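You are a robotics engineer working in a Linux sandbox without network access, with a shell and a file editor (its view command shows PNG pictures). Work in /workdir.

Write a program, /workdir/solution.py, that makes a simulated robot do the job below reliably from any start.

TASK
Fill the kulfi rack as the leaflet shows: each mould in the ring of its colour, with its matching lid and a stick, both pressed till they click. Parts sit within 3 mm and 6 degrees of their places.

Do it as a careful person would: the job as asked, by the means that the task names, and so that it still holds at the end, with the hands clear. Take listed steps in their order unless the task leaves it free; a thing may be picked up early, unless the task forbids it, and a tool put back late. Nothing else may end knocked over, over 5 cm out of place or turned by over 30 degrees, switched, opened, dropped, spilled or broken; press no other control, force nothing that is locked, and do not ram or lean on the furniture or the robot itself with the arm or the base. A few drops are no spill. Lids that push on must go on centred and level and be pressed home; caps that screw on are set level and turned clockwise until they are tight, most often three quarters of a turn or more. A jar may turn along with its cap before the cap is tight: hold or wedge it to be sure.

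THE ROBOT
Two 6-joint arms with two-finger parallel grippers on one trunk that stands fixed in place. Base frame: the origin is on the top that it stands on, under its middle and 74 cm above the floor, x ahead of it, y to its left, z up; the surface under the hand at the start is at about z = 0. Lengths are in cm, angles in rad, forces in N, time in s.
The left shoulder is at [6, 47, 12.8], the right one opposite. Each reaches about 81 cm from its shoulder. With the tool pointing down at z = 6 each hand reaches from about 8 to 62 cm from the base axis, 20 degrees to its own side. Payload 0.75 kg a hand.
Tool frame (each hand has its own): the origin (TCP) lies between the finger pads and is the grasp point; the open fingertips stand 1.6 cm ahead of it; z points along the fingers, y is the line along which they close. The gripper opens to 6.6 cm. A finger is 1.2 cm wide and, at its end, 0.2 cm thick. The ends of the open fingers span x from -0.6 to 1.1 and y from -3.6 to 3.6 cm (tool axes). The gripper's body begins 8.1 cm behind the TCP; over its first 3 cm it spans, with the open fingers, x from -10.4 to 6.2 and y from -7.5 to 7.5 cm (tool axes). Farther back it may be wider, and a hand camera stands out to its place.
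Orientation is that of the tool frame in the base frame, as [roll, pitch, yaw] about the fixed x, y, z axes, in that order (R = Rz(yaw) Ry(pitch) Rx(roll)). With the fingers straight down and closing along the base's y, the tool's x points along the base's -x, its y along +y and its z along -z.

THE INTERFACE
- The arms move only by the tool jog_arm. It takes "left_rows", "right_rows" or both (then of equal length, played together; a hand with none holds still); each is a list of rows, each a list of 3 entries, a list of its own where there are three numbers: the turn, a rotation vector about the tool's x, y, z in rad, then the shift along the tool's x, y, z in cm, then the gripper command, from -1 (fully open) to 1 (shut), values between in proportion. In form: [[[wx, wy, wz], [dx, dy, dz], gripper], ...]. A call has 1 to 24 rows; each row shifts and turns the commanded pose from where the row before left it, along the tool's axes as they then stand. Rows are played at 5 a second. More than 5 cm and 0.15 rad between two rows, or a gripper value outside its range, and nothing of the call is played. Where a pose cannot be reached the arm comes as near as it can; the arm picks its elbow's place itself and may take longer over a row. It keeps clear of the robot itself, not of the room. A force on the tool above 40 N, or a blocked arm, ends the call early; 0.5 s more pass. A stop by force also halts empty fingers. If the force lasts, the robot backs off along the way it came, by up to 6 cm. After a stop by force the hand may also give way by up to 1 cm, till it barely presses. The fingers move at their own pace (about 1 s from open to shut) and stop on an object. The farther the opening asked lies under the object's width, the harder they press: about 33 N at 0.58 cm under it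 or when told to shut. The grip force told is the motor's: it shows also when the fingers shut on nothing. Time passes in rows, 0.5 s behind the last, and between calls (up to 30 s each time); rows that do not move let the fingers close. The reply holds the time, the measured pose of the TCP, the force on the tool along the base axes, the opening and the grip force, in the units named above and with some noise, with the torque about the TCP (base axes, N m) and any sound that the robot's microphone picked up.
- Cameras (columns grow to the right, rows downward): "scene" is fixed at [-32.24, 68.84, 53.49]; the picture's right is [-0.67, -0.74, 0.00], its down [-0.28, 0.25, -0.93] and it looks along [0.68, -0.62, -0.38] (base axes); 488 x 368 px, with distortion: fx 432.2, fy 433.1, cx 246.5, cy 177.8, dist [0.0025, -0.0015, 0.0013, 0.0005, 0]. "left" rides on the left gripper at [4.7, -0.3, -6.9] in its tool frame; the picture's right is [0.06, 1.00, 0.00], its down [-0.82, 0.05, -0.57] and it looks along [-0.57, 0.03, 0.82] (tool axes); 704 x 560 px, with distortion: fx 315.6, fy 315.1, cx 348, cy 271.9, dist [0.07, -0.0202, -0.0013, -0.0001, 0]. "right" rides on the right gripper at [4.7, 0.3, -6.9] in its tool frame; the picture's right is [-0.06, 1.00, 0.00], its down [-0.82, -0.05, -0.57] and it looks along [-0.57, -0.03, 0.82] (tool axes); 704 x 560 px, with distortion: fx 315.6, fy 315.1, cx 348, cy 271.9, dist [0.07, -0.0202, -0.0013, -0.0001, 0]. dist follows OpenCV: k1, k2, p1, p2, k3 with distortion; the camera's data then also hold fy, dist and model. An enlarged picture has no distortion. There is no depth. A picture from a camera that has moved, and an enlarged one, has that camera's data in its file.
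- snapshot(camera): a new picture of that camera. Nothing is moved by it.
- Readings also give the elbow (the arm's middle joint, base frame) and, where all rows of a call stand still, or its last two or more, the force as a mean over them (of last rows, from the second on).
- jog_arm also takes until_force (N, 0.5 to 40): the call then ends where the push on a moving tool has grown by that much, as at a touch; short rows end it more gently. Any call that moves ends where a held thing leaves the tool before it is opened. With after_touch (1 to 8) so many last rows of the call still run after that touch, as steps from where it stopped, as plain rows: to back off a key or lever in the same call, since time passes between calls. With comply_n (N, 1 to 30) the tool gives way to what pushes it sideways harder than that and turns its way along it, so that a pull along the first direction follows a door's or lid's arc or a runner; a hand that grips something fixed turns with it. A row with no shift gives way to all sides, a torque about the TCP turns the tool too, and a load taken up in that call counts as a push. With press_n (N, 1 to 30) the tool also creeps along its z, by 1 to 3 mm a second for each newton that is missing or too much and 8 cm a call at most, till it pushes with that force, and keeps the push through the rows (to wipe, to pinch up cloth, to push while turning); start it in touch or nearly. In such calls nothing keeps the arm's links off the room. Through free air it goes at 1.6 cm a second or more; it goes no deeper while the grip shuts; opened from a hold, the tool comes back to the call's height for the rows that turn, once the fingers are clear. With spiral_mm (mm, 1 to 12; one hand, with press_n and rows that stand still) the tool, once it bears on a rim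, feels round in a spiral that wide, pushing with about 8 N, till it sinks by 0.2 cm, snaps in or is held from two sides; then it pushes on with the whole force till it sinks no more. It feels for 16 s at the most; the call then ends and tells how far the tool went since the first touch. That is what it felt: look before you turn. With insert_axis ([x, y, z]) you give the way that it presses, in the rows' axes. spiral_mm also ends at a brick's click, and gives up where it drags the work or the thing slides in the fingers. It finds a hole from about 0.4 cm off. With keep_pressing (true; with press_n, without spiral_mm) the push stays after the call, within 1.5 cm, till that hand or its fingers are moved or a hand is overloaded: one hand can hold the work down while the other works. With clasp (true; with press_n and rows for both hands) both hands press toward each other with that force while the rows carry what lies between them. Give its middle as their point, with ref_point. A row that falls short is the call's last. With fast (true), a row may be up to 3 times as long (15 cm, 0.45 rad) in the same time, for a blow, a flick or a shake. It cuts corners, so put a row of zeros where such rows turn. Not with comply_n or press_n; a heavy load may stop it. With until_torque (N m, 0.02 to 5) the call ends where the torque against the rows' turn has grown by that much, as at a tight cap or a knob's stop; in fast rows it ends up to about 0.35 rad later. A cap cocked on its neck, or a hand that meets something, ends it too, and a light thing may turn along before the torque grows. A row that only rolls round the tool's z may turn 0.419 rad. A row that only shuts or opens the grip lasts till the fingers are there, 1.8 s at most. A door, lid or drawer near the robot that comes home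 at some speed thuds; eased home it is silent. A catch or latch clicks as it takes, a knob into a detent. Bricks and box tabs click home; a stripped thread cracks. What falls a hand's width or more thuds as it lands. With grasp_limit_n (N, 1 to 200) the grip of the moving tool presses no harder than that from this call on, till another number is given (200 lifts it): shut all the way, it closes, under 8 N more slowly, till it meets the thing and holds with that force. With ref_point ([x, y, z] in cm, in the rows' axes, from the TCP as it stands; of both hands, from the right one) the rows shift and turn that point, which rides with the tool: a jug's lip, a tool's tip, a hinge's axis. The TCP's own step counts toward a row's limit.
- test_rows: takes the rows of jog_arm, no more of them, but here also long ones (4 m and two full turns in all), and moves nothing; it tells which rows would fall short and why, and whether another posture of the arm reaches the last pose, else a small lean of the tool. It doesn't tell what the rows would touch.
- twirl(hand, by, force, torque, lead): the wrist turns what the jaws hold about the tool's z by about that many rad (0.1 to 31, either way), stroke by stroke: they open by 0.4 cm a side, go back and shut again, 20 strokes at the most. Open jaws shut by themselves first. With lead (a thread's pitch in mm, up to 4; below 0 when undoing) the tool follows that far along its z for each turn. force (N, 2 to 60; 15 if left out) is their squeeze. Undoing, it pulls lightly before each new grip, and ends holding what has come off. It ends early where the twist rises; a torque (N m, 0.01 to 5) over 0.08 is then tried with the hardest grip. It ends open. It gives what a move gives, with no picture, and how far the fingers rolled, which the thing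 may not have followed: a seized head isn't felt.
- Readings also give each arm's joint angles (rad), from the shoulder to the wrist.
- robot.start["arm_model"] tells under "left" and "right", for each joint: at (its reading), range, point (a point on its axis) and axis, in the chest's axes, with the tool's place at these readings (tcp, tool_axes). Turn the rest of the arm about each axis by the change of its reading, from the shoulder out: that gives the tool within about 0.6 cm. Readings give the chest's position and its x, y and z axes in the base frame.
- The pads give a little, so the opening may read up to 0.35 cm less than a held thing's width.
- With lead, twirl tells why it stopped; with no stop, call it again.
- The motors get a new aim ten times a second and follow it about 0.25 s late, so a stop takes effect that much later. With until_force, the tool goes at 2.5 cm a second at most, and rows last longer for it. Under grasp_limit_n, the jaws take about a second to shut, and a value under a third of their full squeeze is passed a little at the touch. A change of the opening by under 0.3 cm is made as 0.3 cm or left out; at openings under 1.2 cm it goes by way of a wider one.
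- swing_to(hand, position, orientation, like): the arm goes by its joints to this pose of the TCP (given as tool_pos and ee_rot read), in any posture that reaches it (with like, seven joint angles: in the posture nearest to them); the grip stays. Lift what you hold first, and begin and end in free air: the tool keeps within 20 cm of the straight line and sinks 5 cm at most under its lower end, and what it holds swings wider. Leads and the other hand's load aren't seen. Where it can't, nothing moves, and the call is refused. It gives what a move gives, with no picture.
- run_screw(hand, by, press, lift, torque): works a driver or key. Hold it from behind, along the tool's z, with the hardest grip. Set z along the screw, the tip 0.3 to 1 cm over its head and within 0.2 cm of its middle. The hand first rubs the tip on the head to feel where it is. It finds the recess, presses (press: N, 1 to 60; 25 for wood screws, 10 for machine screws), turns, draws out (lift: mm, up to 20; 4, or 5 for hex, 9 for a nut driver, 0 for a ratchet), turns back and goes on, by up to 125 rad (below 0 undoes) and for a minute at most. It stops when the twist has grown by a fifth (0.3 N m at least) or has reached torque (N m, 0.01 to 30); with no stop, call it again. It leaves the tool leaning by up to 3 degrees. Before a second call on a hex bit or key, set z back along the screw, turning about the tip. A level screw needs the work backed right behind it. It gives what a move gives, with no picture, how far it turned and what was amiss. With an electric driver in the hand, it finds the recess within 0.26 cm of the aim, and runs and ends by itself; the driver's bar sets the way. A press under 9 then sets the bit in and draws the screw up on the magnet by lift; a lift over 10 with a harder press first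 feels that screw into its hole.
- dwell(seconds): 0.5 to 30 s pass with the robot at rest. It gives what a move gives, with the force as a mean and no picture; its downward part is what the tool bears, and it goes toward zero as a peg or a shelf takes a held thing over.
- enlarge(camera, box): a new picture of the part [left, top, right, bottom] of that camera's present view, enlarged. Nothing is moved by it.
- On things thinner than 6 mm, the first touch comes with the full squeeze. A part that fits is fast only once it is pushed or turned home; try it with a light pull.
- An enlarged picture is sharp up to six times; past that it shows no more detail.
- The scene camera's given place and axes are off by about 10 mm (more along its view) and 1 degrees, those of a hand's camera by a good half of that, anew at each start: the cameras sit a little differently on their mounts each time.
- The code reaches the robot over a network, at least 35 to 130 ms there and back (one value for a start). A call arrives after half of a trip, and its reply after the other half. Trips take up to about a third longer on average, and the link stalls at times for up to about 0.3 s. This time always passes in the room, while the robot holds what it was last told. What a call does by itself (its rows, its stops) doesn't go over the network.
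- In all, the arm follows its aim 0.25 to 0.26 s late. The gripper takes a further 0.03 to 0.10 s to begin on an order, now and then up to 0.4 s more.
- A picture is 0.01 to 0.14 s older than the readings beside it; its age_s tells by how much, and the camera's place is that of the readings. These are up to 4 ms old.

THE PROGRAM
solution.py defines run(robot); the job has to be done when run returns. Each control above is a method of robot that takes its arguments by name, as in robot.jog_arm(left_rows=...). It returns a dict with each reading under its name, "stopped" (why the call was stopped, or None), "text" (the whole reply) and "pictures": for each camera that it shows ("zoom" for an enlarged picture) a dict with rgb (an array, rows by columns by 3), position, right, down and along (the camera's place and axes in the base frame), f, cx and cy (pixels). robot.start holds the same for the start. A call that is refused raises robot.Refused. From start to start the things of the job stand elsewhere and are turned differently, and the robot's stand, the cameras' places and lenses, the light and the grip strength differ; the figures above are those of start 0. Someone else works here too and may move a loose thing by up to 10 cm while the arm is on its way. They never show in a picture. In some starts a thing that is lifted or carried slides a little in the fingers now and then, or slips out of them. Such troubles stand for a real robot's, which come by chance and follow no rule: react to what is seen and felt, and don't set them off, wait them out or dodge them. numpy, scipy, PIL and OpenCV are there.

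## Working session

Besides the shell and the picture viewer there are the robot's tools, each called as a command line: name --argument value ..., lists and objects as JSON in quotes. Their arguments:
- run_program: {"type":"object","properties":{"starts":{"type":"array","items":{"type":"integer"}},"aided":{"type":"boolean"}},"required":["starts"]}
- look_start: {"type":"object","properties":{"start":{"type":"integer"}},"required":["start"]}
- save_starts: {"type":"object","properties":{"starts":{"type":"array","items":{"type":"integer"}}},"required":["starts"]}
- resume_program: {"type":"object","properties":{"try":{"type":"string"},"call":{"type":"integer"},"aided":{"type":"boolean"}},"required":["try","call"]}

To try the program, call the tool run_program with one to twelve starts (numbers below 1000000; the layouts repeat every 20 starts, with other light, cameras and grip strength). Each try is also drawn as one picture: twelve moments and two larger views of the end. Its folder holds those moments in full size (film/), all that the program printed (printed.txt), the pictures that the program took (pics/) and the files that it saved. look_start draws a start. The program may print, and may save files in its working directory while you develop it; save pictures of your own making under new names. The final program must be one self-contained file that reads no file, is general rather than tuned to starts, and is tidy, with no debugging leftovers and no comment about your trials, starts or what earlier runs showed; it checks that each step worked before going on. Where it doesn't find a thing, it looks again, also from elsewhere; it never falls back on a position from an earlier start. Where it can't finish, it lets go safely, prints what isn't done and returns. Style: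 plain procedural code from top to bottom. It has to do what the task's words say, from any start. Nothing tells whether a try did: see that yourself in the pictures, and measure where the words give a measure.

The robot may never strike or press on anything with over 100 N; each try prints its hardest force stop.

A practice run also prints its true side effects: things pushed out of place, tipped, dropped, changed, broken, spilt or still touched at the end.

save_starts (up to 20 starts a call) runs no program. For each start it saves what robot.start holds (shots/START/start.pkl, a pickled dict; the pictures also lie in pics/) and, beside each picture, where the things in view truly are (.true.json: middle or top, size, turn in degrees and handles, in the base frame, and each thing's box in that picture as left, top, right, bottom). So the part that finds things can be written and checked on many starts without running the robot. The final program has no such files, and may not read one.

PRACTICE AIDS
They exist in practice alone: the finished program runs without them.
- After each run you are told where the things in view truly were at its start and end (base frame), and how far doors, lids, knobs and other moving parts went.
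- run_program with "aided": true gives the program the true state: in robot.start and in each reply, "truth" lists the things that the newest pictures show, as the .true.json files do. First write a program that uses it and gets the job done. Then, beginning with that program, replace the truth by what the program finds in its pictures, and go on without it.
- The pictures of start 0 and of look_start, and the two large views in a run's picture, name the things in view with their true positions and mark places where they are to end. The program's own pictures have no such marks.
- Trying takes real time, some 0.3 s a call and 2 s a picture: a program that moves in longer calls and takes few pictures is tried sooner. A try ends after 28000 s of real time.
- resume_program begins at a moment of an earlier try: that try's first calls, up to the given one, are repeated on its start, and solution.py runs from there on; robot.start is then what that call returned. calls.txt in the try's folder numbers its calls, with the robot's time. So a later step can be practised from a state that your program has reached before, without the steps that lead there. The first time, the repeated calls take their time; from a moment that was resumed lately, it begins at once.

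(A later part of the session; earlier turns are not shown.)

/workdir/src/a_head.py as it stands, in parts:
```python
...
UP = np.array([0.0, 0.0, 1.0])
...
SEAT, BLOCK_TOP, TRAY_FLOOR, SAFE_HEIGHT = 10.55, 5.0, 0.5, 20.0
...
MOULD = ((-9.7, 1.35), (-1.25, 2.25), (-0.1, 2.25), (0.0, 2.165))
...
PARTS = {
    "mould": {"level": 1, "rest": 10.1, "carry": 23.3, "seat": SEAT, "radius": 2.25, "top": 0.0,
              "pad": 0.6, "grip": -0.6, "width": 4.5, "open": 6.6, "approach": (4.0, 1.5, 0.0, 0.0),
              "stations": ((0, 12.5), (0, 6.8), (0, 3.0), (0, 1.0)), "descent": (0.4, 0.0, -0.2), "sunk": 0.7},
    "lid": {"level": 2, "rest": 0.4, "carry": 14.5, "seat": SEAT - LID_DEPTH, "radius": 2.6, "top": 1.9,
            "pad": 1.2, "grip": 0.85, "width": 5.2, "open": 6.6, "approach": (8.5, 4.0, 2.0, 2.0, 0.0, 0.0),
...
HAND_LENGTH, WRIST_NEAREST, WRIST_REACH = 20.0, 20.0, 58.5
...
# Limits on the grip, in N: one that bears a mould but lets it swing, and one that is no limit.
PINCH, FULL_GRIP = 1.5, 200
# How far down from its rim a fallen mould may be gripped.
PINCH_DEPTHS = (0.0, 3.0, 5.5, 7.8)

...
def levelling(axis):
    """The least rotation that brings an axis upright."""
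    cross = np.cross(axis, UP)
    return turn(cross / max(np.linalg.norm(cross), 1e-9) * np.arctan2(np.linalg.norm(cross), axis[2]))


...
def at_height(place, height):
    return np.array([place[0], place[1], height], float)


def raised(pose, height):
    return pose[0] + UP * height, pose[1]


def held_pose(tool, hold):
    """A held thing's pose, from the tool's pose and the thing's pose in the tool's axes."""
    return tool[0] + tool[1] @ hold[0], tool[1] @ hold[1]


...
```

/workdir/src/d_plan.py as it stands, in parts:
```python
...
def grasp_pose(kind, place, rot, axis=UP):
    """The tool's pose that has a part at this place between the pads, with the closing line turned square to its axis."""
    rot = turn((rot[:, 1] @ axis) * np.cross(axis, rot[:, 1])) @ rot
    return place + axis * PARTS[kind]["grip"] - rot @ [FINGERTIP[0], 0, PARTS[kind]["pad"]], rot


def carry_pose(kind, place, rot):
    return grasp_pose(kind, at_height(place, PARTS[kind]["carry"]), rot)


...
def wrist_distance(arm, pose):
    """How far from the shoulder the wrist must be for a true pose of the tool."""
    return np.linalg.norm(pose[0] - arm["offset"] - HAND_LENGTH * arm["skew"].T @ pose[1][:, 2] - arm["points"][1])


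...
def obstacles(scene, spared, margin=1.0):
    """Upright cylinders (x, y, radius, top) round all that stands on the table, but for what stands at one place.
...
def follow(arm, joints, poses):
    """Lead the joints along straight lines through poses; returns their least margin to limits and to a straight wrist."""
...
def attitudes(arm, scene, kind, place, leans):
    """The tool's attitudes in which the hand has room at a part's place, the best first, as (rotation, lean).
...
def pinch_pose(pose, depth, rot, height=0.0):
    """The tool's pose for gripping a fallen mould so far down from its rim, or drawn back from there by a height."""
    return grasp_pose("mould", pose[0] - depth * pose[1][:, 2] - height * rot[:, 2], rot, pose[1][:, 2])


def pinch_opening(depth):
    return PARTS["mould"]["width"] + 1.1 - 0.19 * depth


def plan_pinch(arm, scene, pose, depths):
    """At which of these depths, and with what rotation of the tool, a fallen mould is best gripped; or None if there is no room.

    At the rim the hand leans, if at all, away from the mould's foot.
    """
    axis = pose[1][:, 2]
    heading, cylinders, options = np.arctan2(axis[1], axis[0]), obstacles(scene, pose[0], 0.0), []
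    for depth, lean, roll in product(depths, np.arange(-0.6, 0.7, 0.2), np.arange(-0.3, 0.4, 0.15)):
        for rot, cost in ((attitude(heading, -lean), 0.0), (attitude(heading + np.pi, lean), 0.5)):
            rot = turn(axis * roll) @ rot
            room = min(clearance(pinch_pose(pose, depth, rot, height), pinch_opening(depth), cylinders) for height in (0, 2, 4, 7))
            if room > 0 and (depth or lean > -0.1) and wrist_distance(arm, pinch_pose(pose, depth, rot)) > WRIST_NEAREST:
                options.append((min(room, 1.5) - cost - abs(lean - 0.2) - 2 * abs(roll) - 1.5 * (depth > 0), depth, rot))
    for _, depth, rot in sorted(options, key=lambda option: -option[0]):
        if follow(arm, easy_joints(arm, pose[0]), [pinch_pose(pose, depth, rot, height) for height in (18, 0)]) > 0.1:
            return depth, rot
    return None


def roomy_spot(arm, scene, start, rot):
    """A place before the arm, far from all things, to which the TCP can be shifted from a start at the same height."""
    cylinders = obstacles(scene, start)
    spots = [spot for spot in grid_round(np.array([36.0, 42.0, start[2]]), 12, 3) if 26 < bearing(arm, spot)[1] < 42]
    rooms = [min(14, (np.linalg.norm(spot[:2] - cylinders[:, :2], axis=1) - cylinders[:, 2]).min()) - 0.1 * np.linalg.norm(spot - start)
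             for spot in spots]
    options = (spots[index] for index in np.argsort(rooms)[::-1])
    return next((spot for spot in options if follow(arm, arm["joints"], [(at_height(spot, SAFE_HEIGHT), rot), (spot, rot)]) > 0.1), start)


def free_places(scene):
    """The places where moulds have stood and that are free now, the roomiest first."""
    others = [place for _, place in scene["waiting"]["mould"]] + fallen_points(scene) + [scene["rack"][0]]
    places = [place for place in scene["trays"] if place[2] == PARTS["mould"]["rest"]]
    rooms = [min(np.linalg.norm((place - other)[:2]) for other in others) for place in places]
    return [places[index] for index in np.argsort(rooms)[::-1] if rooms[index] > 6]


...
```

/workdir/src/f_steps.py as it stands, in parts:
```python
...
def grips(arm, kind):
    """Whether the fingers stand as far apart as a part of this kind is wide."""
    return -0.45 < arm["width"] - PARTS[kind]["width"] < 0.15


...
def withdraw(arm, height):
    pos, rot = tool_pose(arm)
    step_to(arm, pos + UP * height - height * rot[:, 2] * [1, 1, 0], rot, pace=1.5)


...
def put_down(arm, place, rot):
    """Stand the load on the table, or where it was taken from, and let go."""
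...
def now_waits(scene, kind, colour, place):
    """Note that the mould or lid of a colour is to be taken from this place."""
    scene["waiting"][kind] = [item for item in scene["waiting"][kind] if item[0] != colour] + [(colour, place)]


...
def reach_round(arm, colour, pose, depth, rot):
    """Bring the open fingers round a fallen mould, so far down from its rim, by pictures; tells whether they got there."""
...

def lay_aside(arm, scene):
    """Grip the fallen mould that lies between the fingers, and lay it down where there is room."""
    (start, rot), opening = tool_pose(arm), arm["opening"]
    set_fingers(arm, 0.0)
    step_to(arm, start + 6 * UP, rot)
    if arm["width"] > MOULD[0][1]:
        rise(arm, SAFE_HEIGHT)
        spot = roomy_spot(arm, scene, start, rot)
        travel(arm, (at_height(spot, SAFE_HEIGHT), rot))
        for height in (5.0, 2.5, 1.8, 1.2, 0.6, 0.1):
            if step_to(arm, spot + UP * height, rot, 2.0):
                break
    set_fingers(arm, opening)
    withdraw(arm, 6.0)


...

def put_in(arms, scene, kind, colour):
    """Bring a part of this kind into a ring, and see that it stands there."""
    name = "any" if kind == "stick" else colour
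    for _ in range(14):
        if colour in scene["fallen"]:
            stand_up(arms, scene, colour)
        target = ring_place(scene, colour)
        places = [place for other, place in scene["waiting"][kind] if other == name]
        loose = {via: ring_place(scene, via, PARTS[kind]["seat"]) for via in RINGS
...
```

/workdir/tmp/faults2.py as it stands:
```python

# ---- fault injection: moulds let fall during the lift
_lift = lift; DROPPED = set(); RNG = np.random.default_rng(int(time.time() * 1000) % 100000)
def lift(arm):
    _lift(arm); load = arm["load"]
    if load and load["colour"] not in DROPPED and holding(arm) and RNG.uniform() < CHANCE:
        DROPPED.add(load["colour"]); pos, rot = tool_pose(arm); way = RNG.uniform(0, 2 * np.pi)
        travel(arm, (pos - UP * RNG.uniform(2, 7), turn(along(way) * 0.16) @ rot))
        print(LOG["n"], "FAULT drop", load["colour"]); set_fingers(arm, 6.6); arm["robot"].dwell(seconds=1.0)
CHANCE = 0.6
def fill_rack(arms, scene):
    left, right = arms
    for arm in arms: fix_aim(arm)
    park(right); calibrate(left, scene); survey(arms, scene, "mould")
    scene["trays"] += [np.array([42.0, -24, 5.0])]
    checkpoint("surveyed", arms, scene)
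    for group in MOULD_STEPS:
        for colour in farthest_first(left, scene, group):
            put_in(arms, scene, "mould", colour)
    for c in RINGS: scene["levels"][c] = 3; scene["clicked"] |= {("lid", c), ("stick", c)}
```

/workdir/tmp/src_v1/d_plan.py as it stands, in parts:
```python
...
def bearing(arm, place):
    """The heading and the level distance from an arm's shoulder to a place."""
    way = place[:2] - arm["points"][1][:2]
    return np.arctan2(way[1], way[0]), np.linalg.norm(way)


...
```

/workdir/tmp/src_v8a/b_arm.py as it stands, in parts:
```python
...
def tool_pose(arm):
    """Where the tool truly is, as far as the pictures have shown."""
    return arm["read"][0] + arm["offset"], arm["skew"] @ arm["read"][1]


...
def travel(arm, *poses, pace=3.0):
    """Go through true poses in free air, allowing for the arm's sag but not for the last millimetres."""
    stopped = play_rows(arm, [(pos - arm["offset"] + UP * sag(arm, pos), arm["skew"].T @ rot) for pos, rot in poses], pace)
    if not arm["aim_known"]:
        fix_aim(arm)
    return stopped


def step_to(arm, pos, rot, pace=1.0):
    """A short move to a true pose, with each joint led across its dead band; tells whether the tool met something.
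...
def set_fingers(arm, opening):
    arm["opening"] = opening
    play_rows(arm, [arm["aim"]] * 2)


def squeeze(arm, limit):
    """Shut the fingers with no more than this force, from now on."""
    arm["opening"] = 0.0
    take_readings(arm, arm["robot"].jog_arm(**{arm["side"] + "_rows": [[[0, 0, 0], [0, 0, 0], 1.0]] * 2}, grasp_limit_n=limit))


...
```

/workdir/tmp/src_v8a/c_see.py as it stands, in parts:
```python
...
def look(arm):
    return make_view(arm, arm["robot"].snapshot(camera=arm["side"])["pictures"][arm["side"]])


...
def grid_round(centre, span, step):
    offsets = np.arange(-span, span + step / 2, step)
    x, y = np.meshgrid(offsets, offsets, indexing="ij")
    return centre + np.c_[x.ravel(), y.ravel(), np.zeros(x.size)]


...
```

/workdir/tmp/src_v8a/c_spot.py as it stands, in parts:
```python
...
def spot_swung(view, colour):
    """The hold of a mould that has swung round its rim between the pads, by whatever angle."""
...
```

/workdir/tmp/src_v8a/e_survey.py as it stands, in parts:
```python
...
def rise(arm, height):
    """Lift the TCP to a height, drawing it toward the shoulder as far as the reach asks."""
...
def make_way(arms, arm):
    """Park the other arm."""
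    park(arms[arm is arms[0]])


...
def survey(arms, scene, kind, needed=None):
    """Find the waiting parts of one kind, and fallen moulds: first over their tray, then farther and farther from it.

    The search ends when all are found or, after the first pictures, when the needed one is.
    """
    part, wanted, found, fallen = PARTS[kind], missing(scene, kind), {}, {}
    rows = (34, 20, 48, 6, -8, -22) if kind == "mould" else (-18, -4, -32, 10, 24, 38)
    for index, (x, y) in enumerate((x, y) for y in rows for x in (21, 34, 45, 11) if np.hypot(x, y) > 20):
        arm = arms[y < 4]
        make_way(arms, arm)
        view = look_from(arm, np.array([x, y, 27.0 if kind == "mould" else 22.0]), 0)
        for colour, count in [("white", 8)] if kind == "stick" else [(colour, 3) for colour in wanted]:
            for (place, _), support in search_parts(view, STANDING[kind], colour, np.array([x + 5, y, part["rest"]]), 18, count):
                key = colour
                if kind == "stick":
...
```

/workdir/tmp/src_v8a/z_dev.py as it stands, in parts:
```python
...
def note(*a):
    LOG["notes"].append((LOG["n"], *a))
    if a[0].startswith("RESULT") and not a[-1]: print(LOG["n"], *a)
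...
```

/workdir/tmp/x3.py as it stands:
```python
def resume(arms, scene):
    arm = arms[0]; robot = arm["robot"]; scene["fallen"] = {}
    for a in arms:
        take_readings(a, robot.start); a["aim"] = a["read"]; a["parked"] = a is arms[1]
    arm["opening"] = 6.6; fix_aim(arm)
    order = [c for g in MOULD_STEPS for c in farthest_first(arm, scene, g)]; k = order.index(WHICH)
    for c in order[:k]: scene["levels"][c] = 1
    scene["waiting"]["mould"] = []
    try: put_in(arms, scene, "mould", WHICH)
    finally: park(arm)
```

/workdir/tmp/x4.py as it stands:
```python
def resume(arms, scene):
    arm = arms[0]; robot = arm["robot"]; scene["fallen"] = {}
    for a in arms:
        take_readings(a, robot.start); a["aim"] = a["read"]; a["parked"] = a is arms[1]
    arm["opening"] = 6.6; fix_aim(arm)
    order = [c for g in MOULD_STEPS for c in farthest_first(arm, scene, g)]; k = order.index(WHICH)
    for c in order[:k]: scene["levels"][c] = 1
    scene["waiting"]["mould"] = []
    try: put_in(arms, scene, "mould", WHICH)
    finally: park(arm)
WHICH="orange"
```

View /workdir/tmp/a.png

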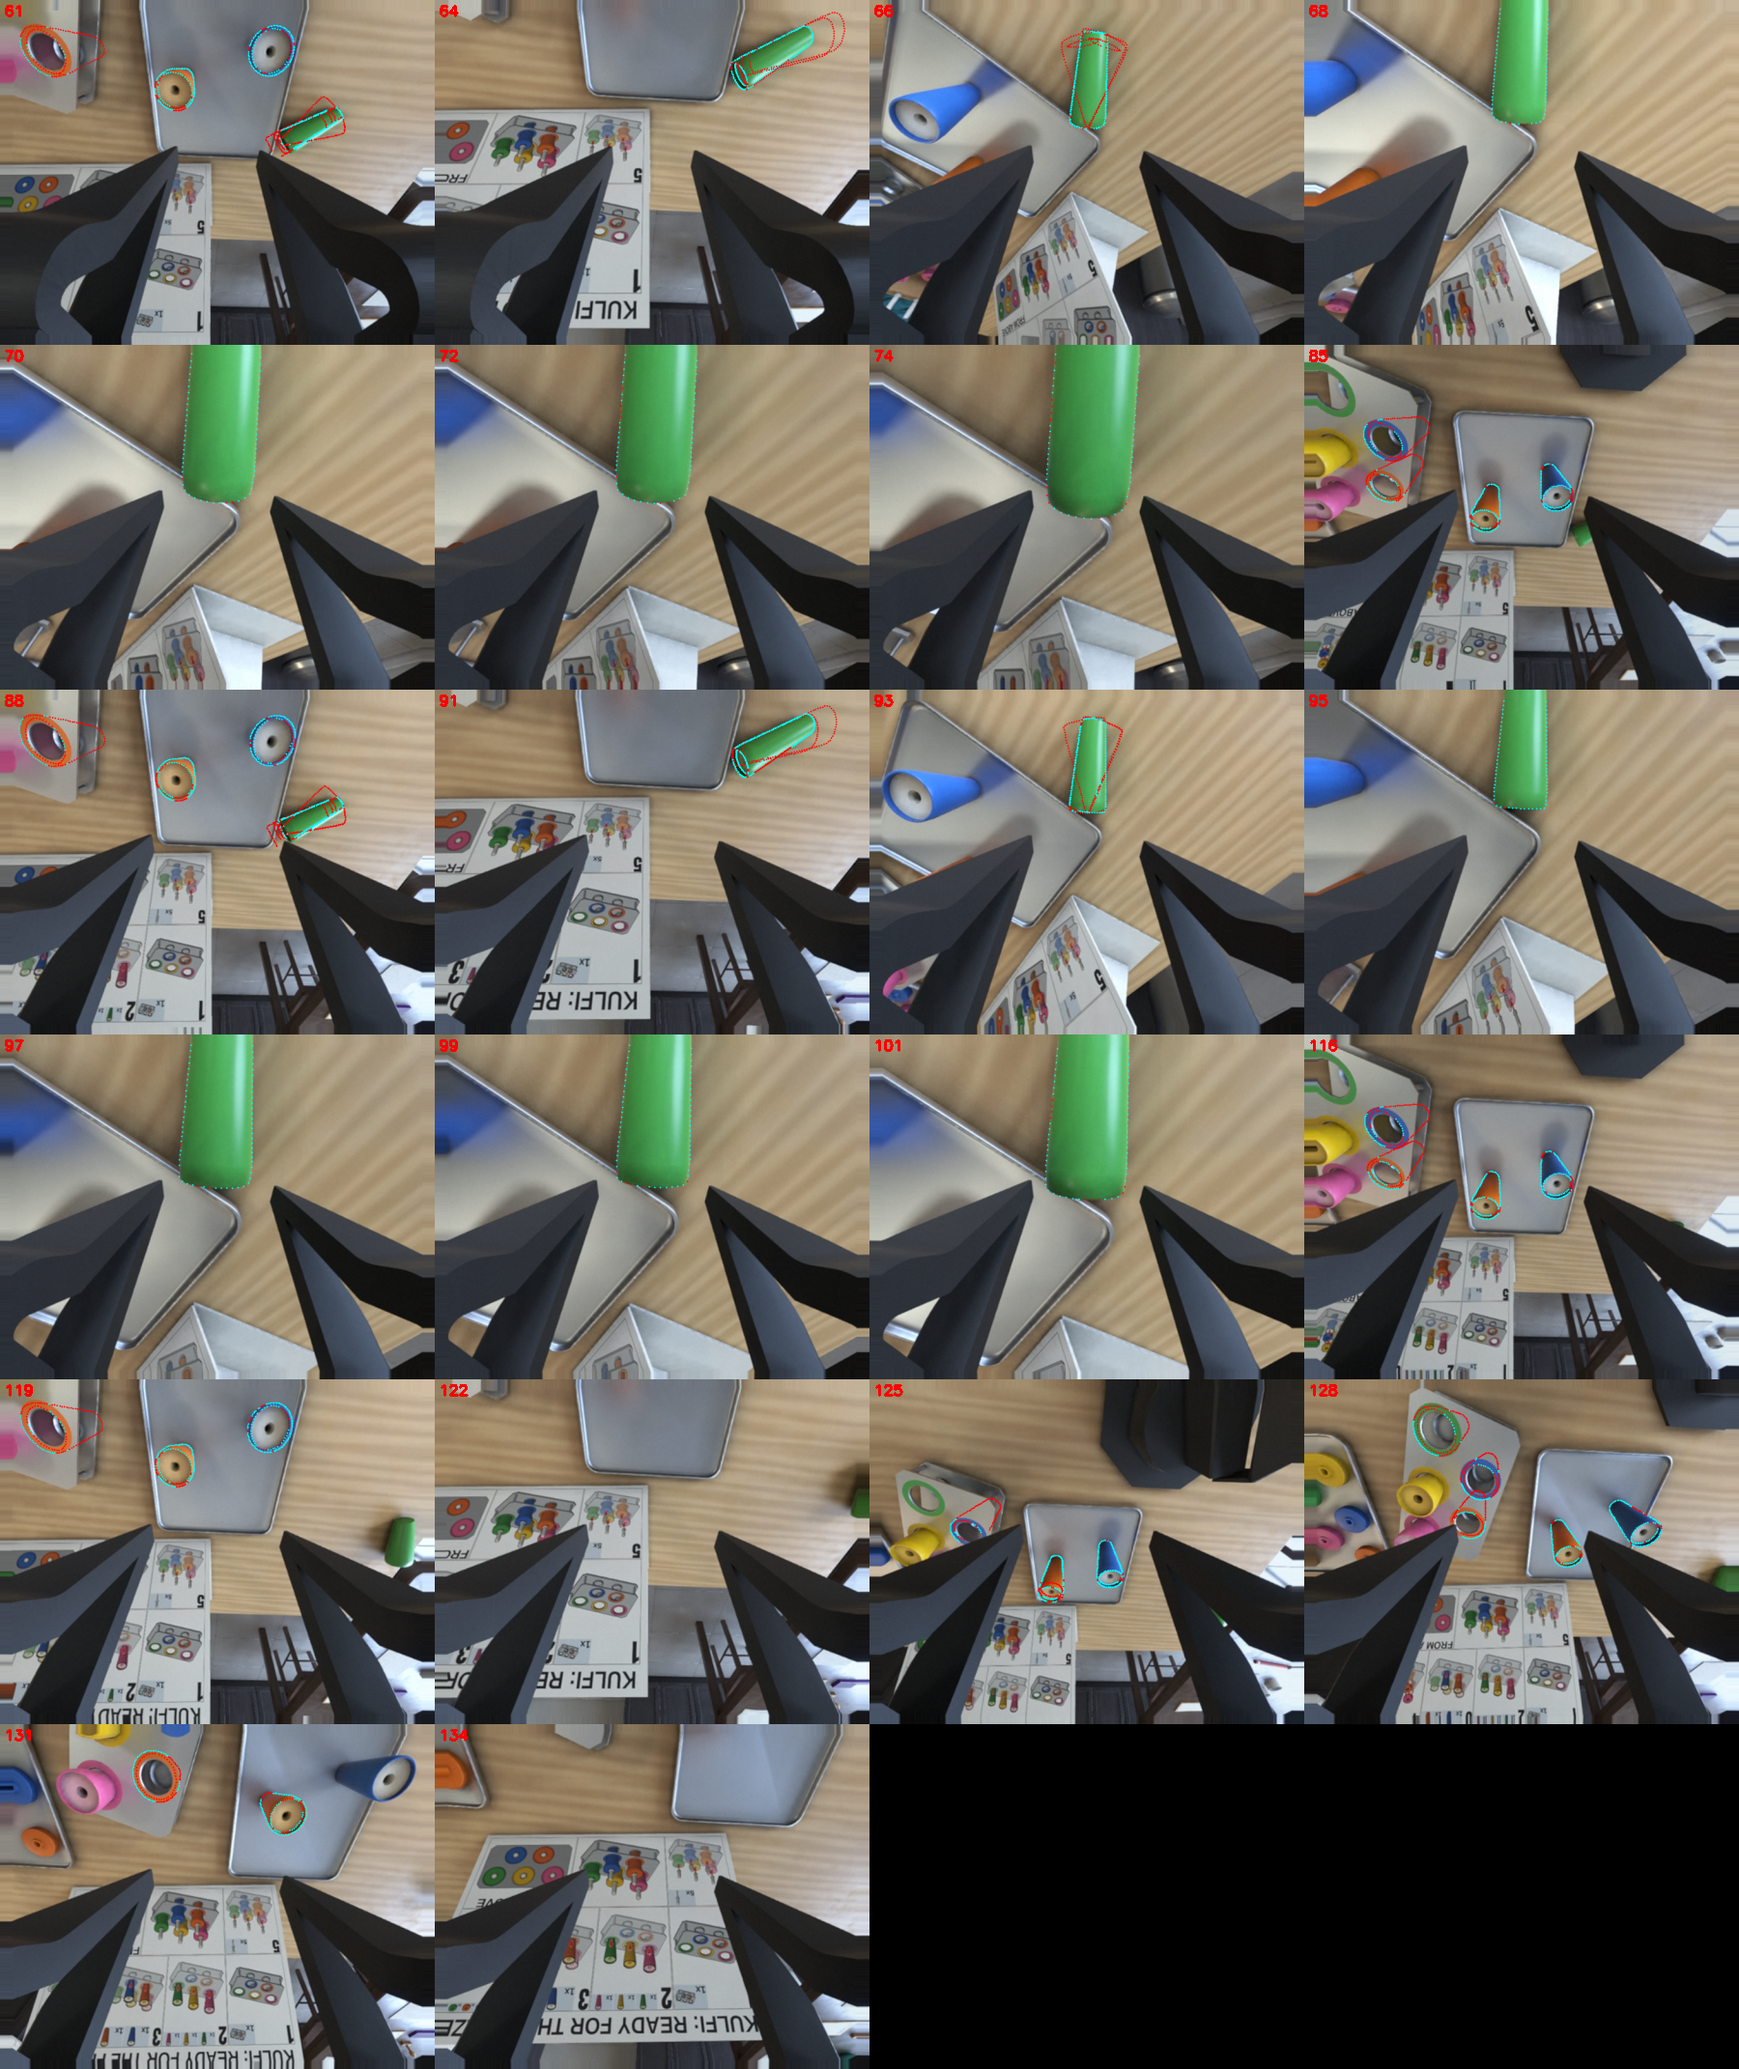

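```bash
cd /workdir && python3 - <<'E'
p='src/f_steps.py'; s=open(p).read()
old=s[s.index('def lay_aside'):s.index('def put_in(')]
new='''def lay_aside(arm, scene, start, rim):
    """Lay a mould, taken from this place of the TCP and of its rim, down again where there is room."""
    rot = tool_pose(arm)[1]
    rise(arm, SAFE_HEIGHT)
    spot = roomy_spot(arm, scene, start, rim)
    travel(arm, (at_height(spot, SAFE_HEIGHT), rot))
    for height in (5.0, 2.5, 1.8, 1.2, 0.6, 0.1):
        if step_to(arm, spot + UP * height, rot, 2.0):
            break
    set_fingers(arm, arm["width"] + 1.1)
    withdraw(arm, 6.0)


def swing_up(arm, scene, colour):
    """Ease the grip on a mould's rim, so that it swings nearly upright as it is lifted, and stand it in a free place."""
    here = at_height(tool_pose(arm)[0], PARTS["mould"]["rest"] - TRAY_FLOOR)
    squeeze(arm, PINCH)
    # Its foot barely leaves the table, so it cannot slide out of the light grip.
    step_to(arm, here + 0.7 * UP, tool_pose(arm)[1])
    squeeze(arm, FULL_GRIP)
    if not grips(arm, "mould"):
        note("RESULT pinch", colour, False)
        return
    rise(arm, PARTS["mould"]["carry"])
    hold = spot_swung(look(arm), colour)
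    lean = np.arctan2(-hold[1][0, 2], -hold[1][2, 2])
    upright = levelling(held_pose(tool_pose(arm), hold)[1][:, 2]) @ tool_pose(arm)[1]
    options = ((place, rot) for place in free_places(scene) + [here] for rot, _ in attitudes(arm, scene, "mould", place, [(lean, 0)])
               if follow(arm, arm["joints"], [carry_pose("mould", place, rot), grasp_pose("mould", place, rot)]) > 0.1)
    place, rot = next(options, (here, upright))
    arm["load"] = {"kind": "mould", "colour": colour, "hold": hold, "support": 0.0, "place": place, "rot": rot, "lean": lean}
    note("RESULT stand", colour, "lean", round(np.degrees(lean)), "slid", ((np.array([0.37, 0, 0.6]) - hold[0]) @ hold[1][:, 2] + 1.1).round(2), place, False)
    put_down(arm, place, rot)
    now_waits(scene, "mould", colour, place)


def stand_up(arms, scene, colour):
    """Stand a fallen mould on its foot again or, if the hand has no room at its rim, lay it where it has."""
    arm, pose = arms[0], scene["fallen"].pop(colour)
    plans = [plan_pinch(arm, scene, pose, depths) for depths in (PINCH_DEPTHS, PINCH_DEPTHS[1:])]
    if not plans[0]:
        raise RuntimeError(f"the {colour} mould has fallen where the hand cannot get at it")
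    make_way(arms, arm)
    for depth, rot in filter(None, plans):
        note("RESULT plan", colour, pose[0].round(1), depth, rot[:, 2].round(2), False)
        if reach_round(arm, colour, pose, depth, rot):
            start = tool_pose(arm)
            set_fingers(arm, 0.0)
            step_to(arm, *raised(start, 1.5))
            if arm["width"] > MOULD[0][1]:
                if depth == PINCH_DEPTHS[0]:
                    swing_up(arm, scene, colour)
                else:
                    lay_aside(arm, scene, start[0], pose[0])
            return


'''
s=s.replace(old,new); open(p,'w').write(s)
p='src/d_plan.py'; s=open(p).read()
old=s[s.index('def roomy_spot'):s.index('def free_places')]
new='''def roomy_spot(arm, scene, start, rim):
    """Where to shift the TCP from a start, so that it and a rim that goes with it are far from all things and off the trays."""
    cylinders, rot = np.vstack([obstacles(scene, start), [(*place[:2], 2.5, 0) for place in scene["trays"]]]), tool_pose(arm)[1]
    options = []
    for place in grid_round(np.array([36.0, 44.0, rim[2]]), 12, 3):
        spot = start + place - rim
        if all(24 < bearing(arm, point)[1] < 44 for point in (place, spot)):
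            room = sum(min(10, (np.linalg.norm(point[:2] - cylinders[:, :2], axis=1) - cylinders[:, 2]).min()) for point in (place, spot))
            options.append((room - 0.1 * np.linalg.norm(place - rim), spot))
    spots = (spot for _, spot in sorted(options, key=lambda option: -option[0]))
    return next((spot for spot in spots if follow(arm, arm["joints"], [(at_height(spot, SAFE_HEIGHT), rot), (spot, rot)]) > 0.1), start)


'''
s=s.replace(old,new)
s=s.replace('''    return PARTS["mould"]["width"] + 1.1 - 0.19 * depth''','''    return PARTS["mould"]["width"] + 1.2 - 0.2 * depth''')
s=s.replace('''            if room > 0 and (depth or lean > -0.1) and wrist_distance(arm, pinch_pose(pose, depth, rot)) > WRIST_NEAREST:
                options.append((min(room, 1.5) - cost - abs(lean - 0.2) - 2 * abs(roll) - 1.5 * (depth > 0), depth, rot))''','''            if room > 0 and (depth > 1 or lean > -0.1) and wrist_distance(arm, pinch_pose(pose, depth, rot)) > WRIST_NEAREST:
                options.append((min(room, 1.5) - cost - abs(lean - 0.25) - 2 * abs(roll) - 1.5 * (depth > 1), depth, rot))''')
open(p,'w').write(s)
p='src/a_head.py'; s=open(p).read()
s=s.replace("PINCH_DEPTHS = (0.0, 3.0","PINCH_DEPTHS = (0.5, 3.0").replace("PINCH, FULL_GRIP = 1.5, 200","PINCH, FULL_GRIP = 2.5, 200")
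open(p,'w').write(s)
p='src/e_survey.py'; s=open(p).read()
s=s.replace("rows = (34, 20, 48, 6, -8, -22) if","rows = (34, 20, 48, 62, 6, -8, -22) if")
open(p,'w').write(s)
E
(cat tmp/x3.py; echo 'WHICH="green"') > tmp/x4.py; python3 tmp/build.py dev 033_start406 surveyed tmp/x4.py
```

```text
resume at call 18
```

resume_program --try "033_start406" --call 130 --aided true

```text
start 406: the program ran to its end; ended at 291 s after 128 calls; force stops 0; side effects: none; picture: runs/040_start406/film.png
truly, at the start (base frame, cm): kulfi rack middle [26.5, 11.1, 2.8], turned 161.0 degrees; pink kulfi mould middle [25.5, 29.7, 5.3], turned -88.0 degrees; yellow kulfi mould middle [38.1, 40.7, 5.3], turned -88.0 degrees; green kulfi mould middle [42.4, 30.3, 5.3], turned -88.0 degrees; orange kulfi mould middle [33.9, 30.0, 5.3], turned -88.0 degrees; blue kulfi mould middle [29.1, 40.4, 5.3], turned -88.0 degrees; pink mould lid middle [38.2, -15.7, 1.2], turned -91.0 degrees; kulfi stick middle [23.9, -22.3, 4.9], turned -91.0 degrees; yellow mould lid middle [25.0, -9.0, 1.2], turned -91.0 degrees; kulfi stick middle [28.7, -22.4, 4.9], turned -91.0 degrees; green mould lid middle [29.2, -15.5, 1.2], turned -91.0 degrees; kulfi stick middle [33.5, -22.5, 4.9], turned -91.0 degrees; orange mould lid middle [42.6, -9.4, 1.2], turned -91.0 degrees; kulfi stick middle [38.3, -22.6, 4.9], turned -91.0 degrees; blue mould lid middle [33.8, -9.2, 1.2], turned -91.0 degrees; kulfi stick middle [43.1, -22.7, 4.9], turned -91.0 degrees
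truly, at the end (base frame, cm): kulfi rack middle [26.5, 11.1, 2.8], turned 161.0 degrees; pink kulfi mould middle [32.6, 5.6, 5.8], turned -104.0 degrees; yellow kulfi mould middle [25.4, 8.1, 5.8], turned -139.0 degrees; green kulfi mould middle [18.2, 10.4, 5.8], turned -100.0 degrees; orange kulfi mould middle [33.9, 30.0, 5.3], turned -88.0 degrees; blue kulfi mould middle [29.1, 40.4, 5.3], turned -88.0 degrees; pink mould lid middle [38.2, -15.7, 1.2], turned -91.0 degrees; kulfi stick middle [23.9, -22.3, 4.9], turned -91.0 degrees; yellow mould lid middle [25.0, -9.0, 1.2], turned -91.0 degrees; kulfi stick middle [28.7, -22.4, 4.9], turned -91.0 degrees; green mould lid middle [29.2, -15.5, 1.2], turned -91.0 degrees; kulfi stick middle [33.5, -22.5, 4.9], turned -91.0 degrees; orange mould lid middle [42.6, -9.4, 1.2], turned -91.0 degrees; kulfi stick middle [38.3, -22.6, 4.9], turned -91.0 degrees; blue mould lid middle [33.8, -9.2, 1.2], turned -91.0 degrees; kulfi stick middle [43.1, -22.7, 4.9], turned -91.0 degrees
25 RESULT plan green [40.1 14.5  1.9] 7.8 [-0.35  0.02 -0.94] False
83 RESULT plan green [38.8 52.7  2. ] 0.5 [-0.1   0.17 -0.98] False
106 RESULT stand green lean 0 slid -0.69 [25.3  29.61 10.1 ] False
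cpu 21 calls 146
```

```bash
cd /workdir && python3 - <<'E'
p='src/f_steps.py'; s=open(p).read()
s=s.replace('''        note("RESULT pinch", colour, False)
        return
''','''        note("RESULT pinch", colour, False)
        set_fingers(arm, PARTS["mould"]["open"])
        return
''')
open(p,'w').write(s)
E
python3 tmp/build.py dev; cat tmp/faults2.py >> solution.py
```

```text
(no output)
```

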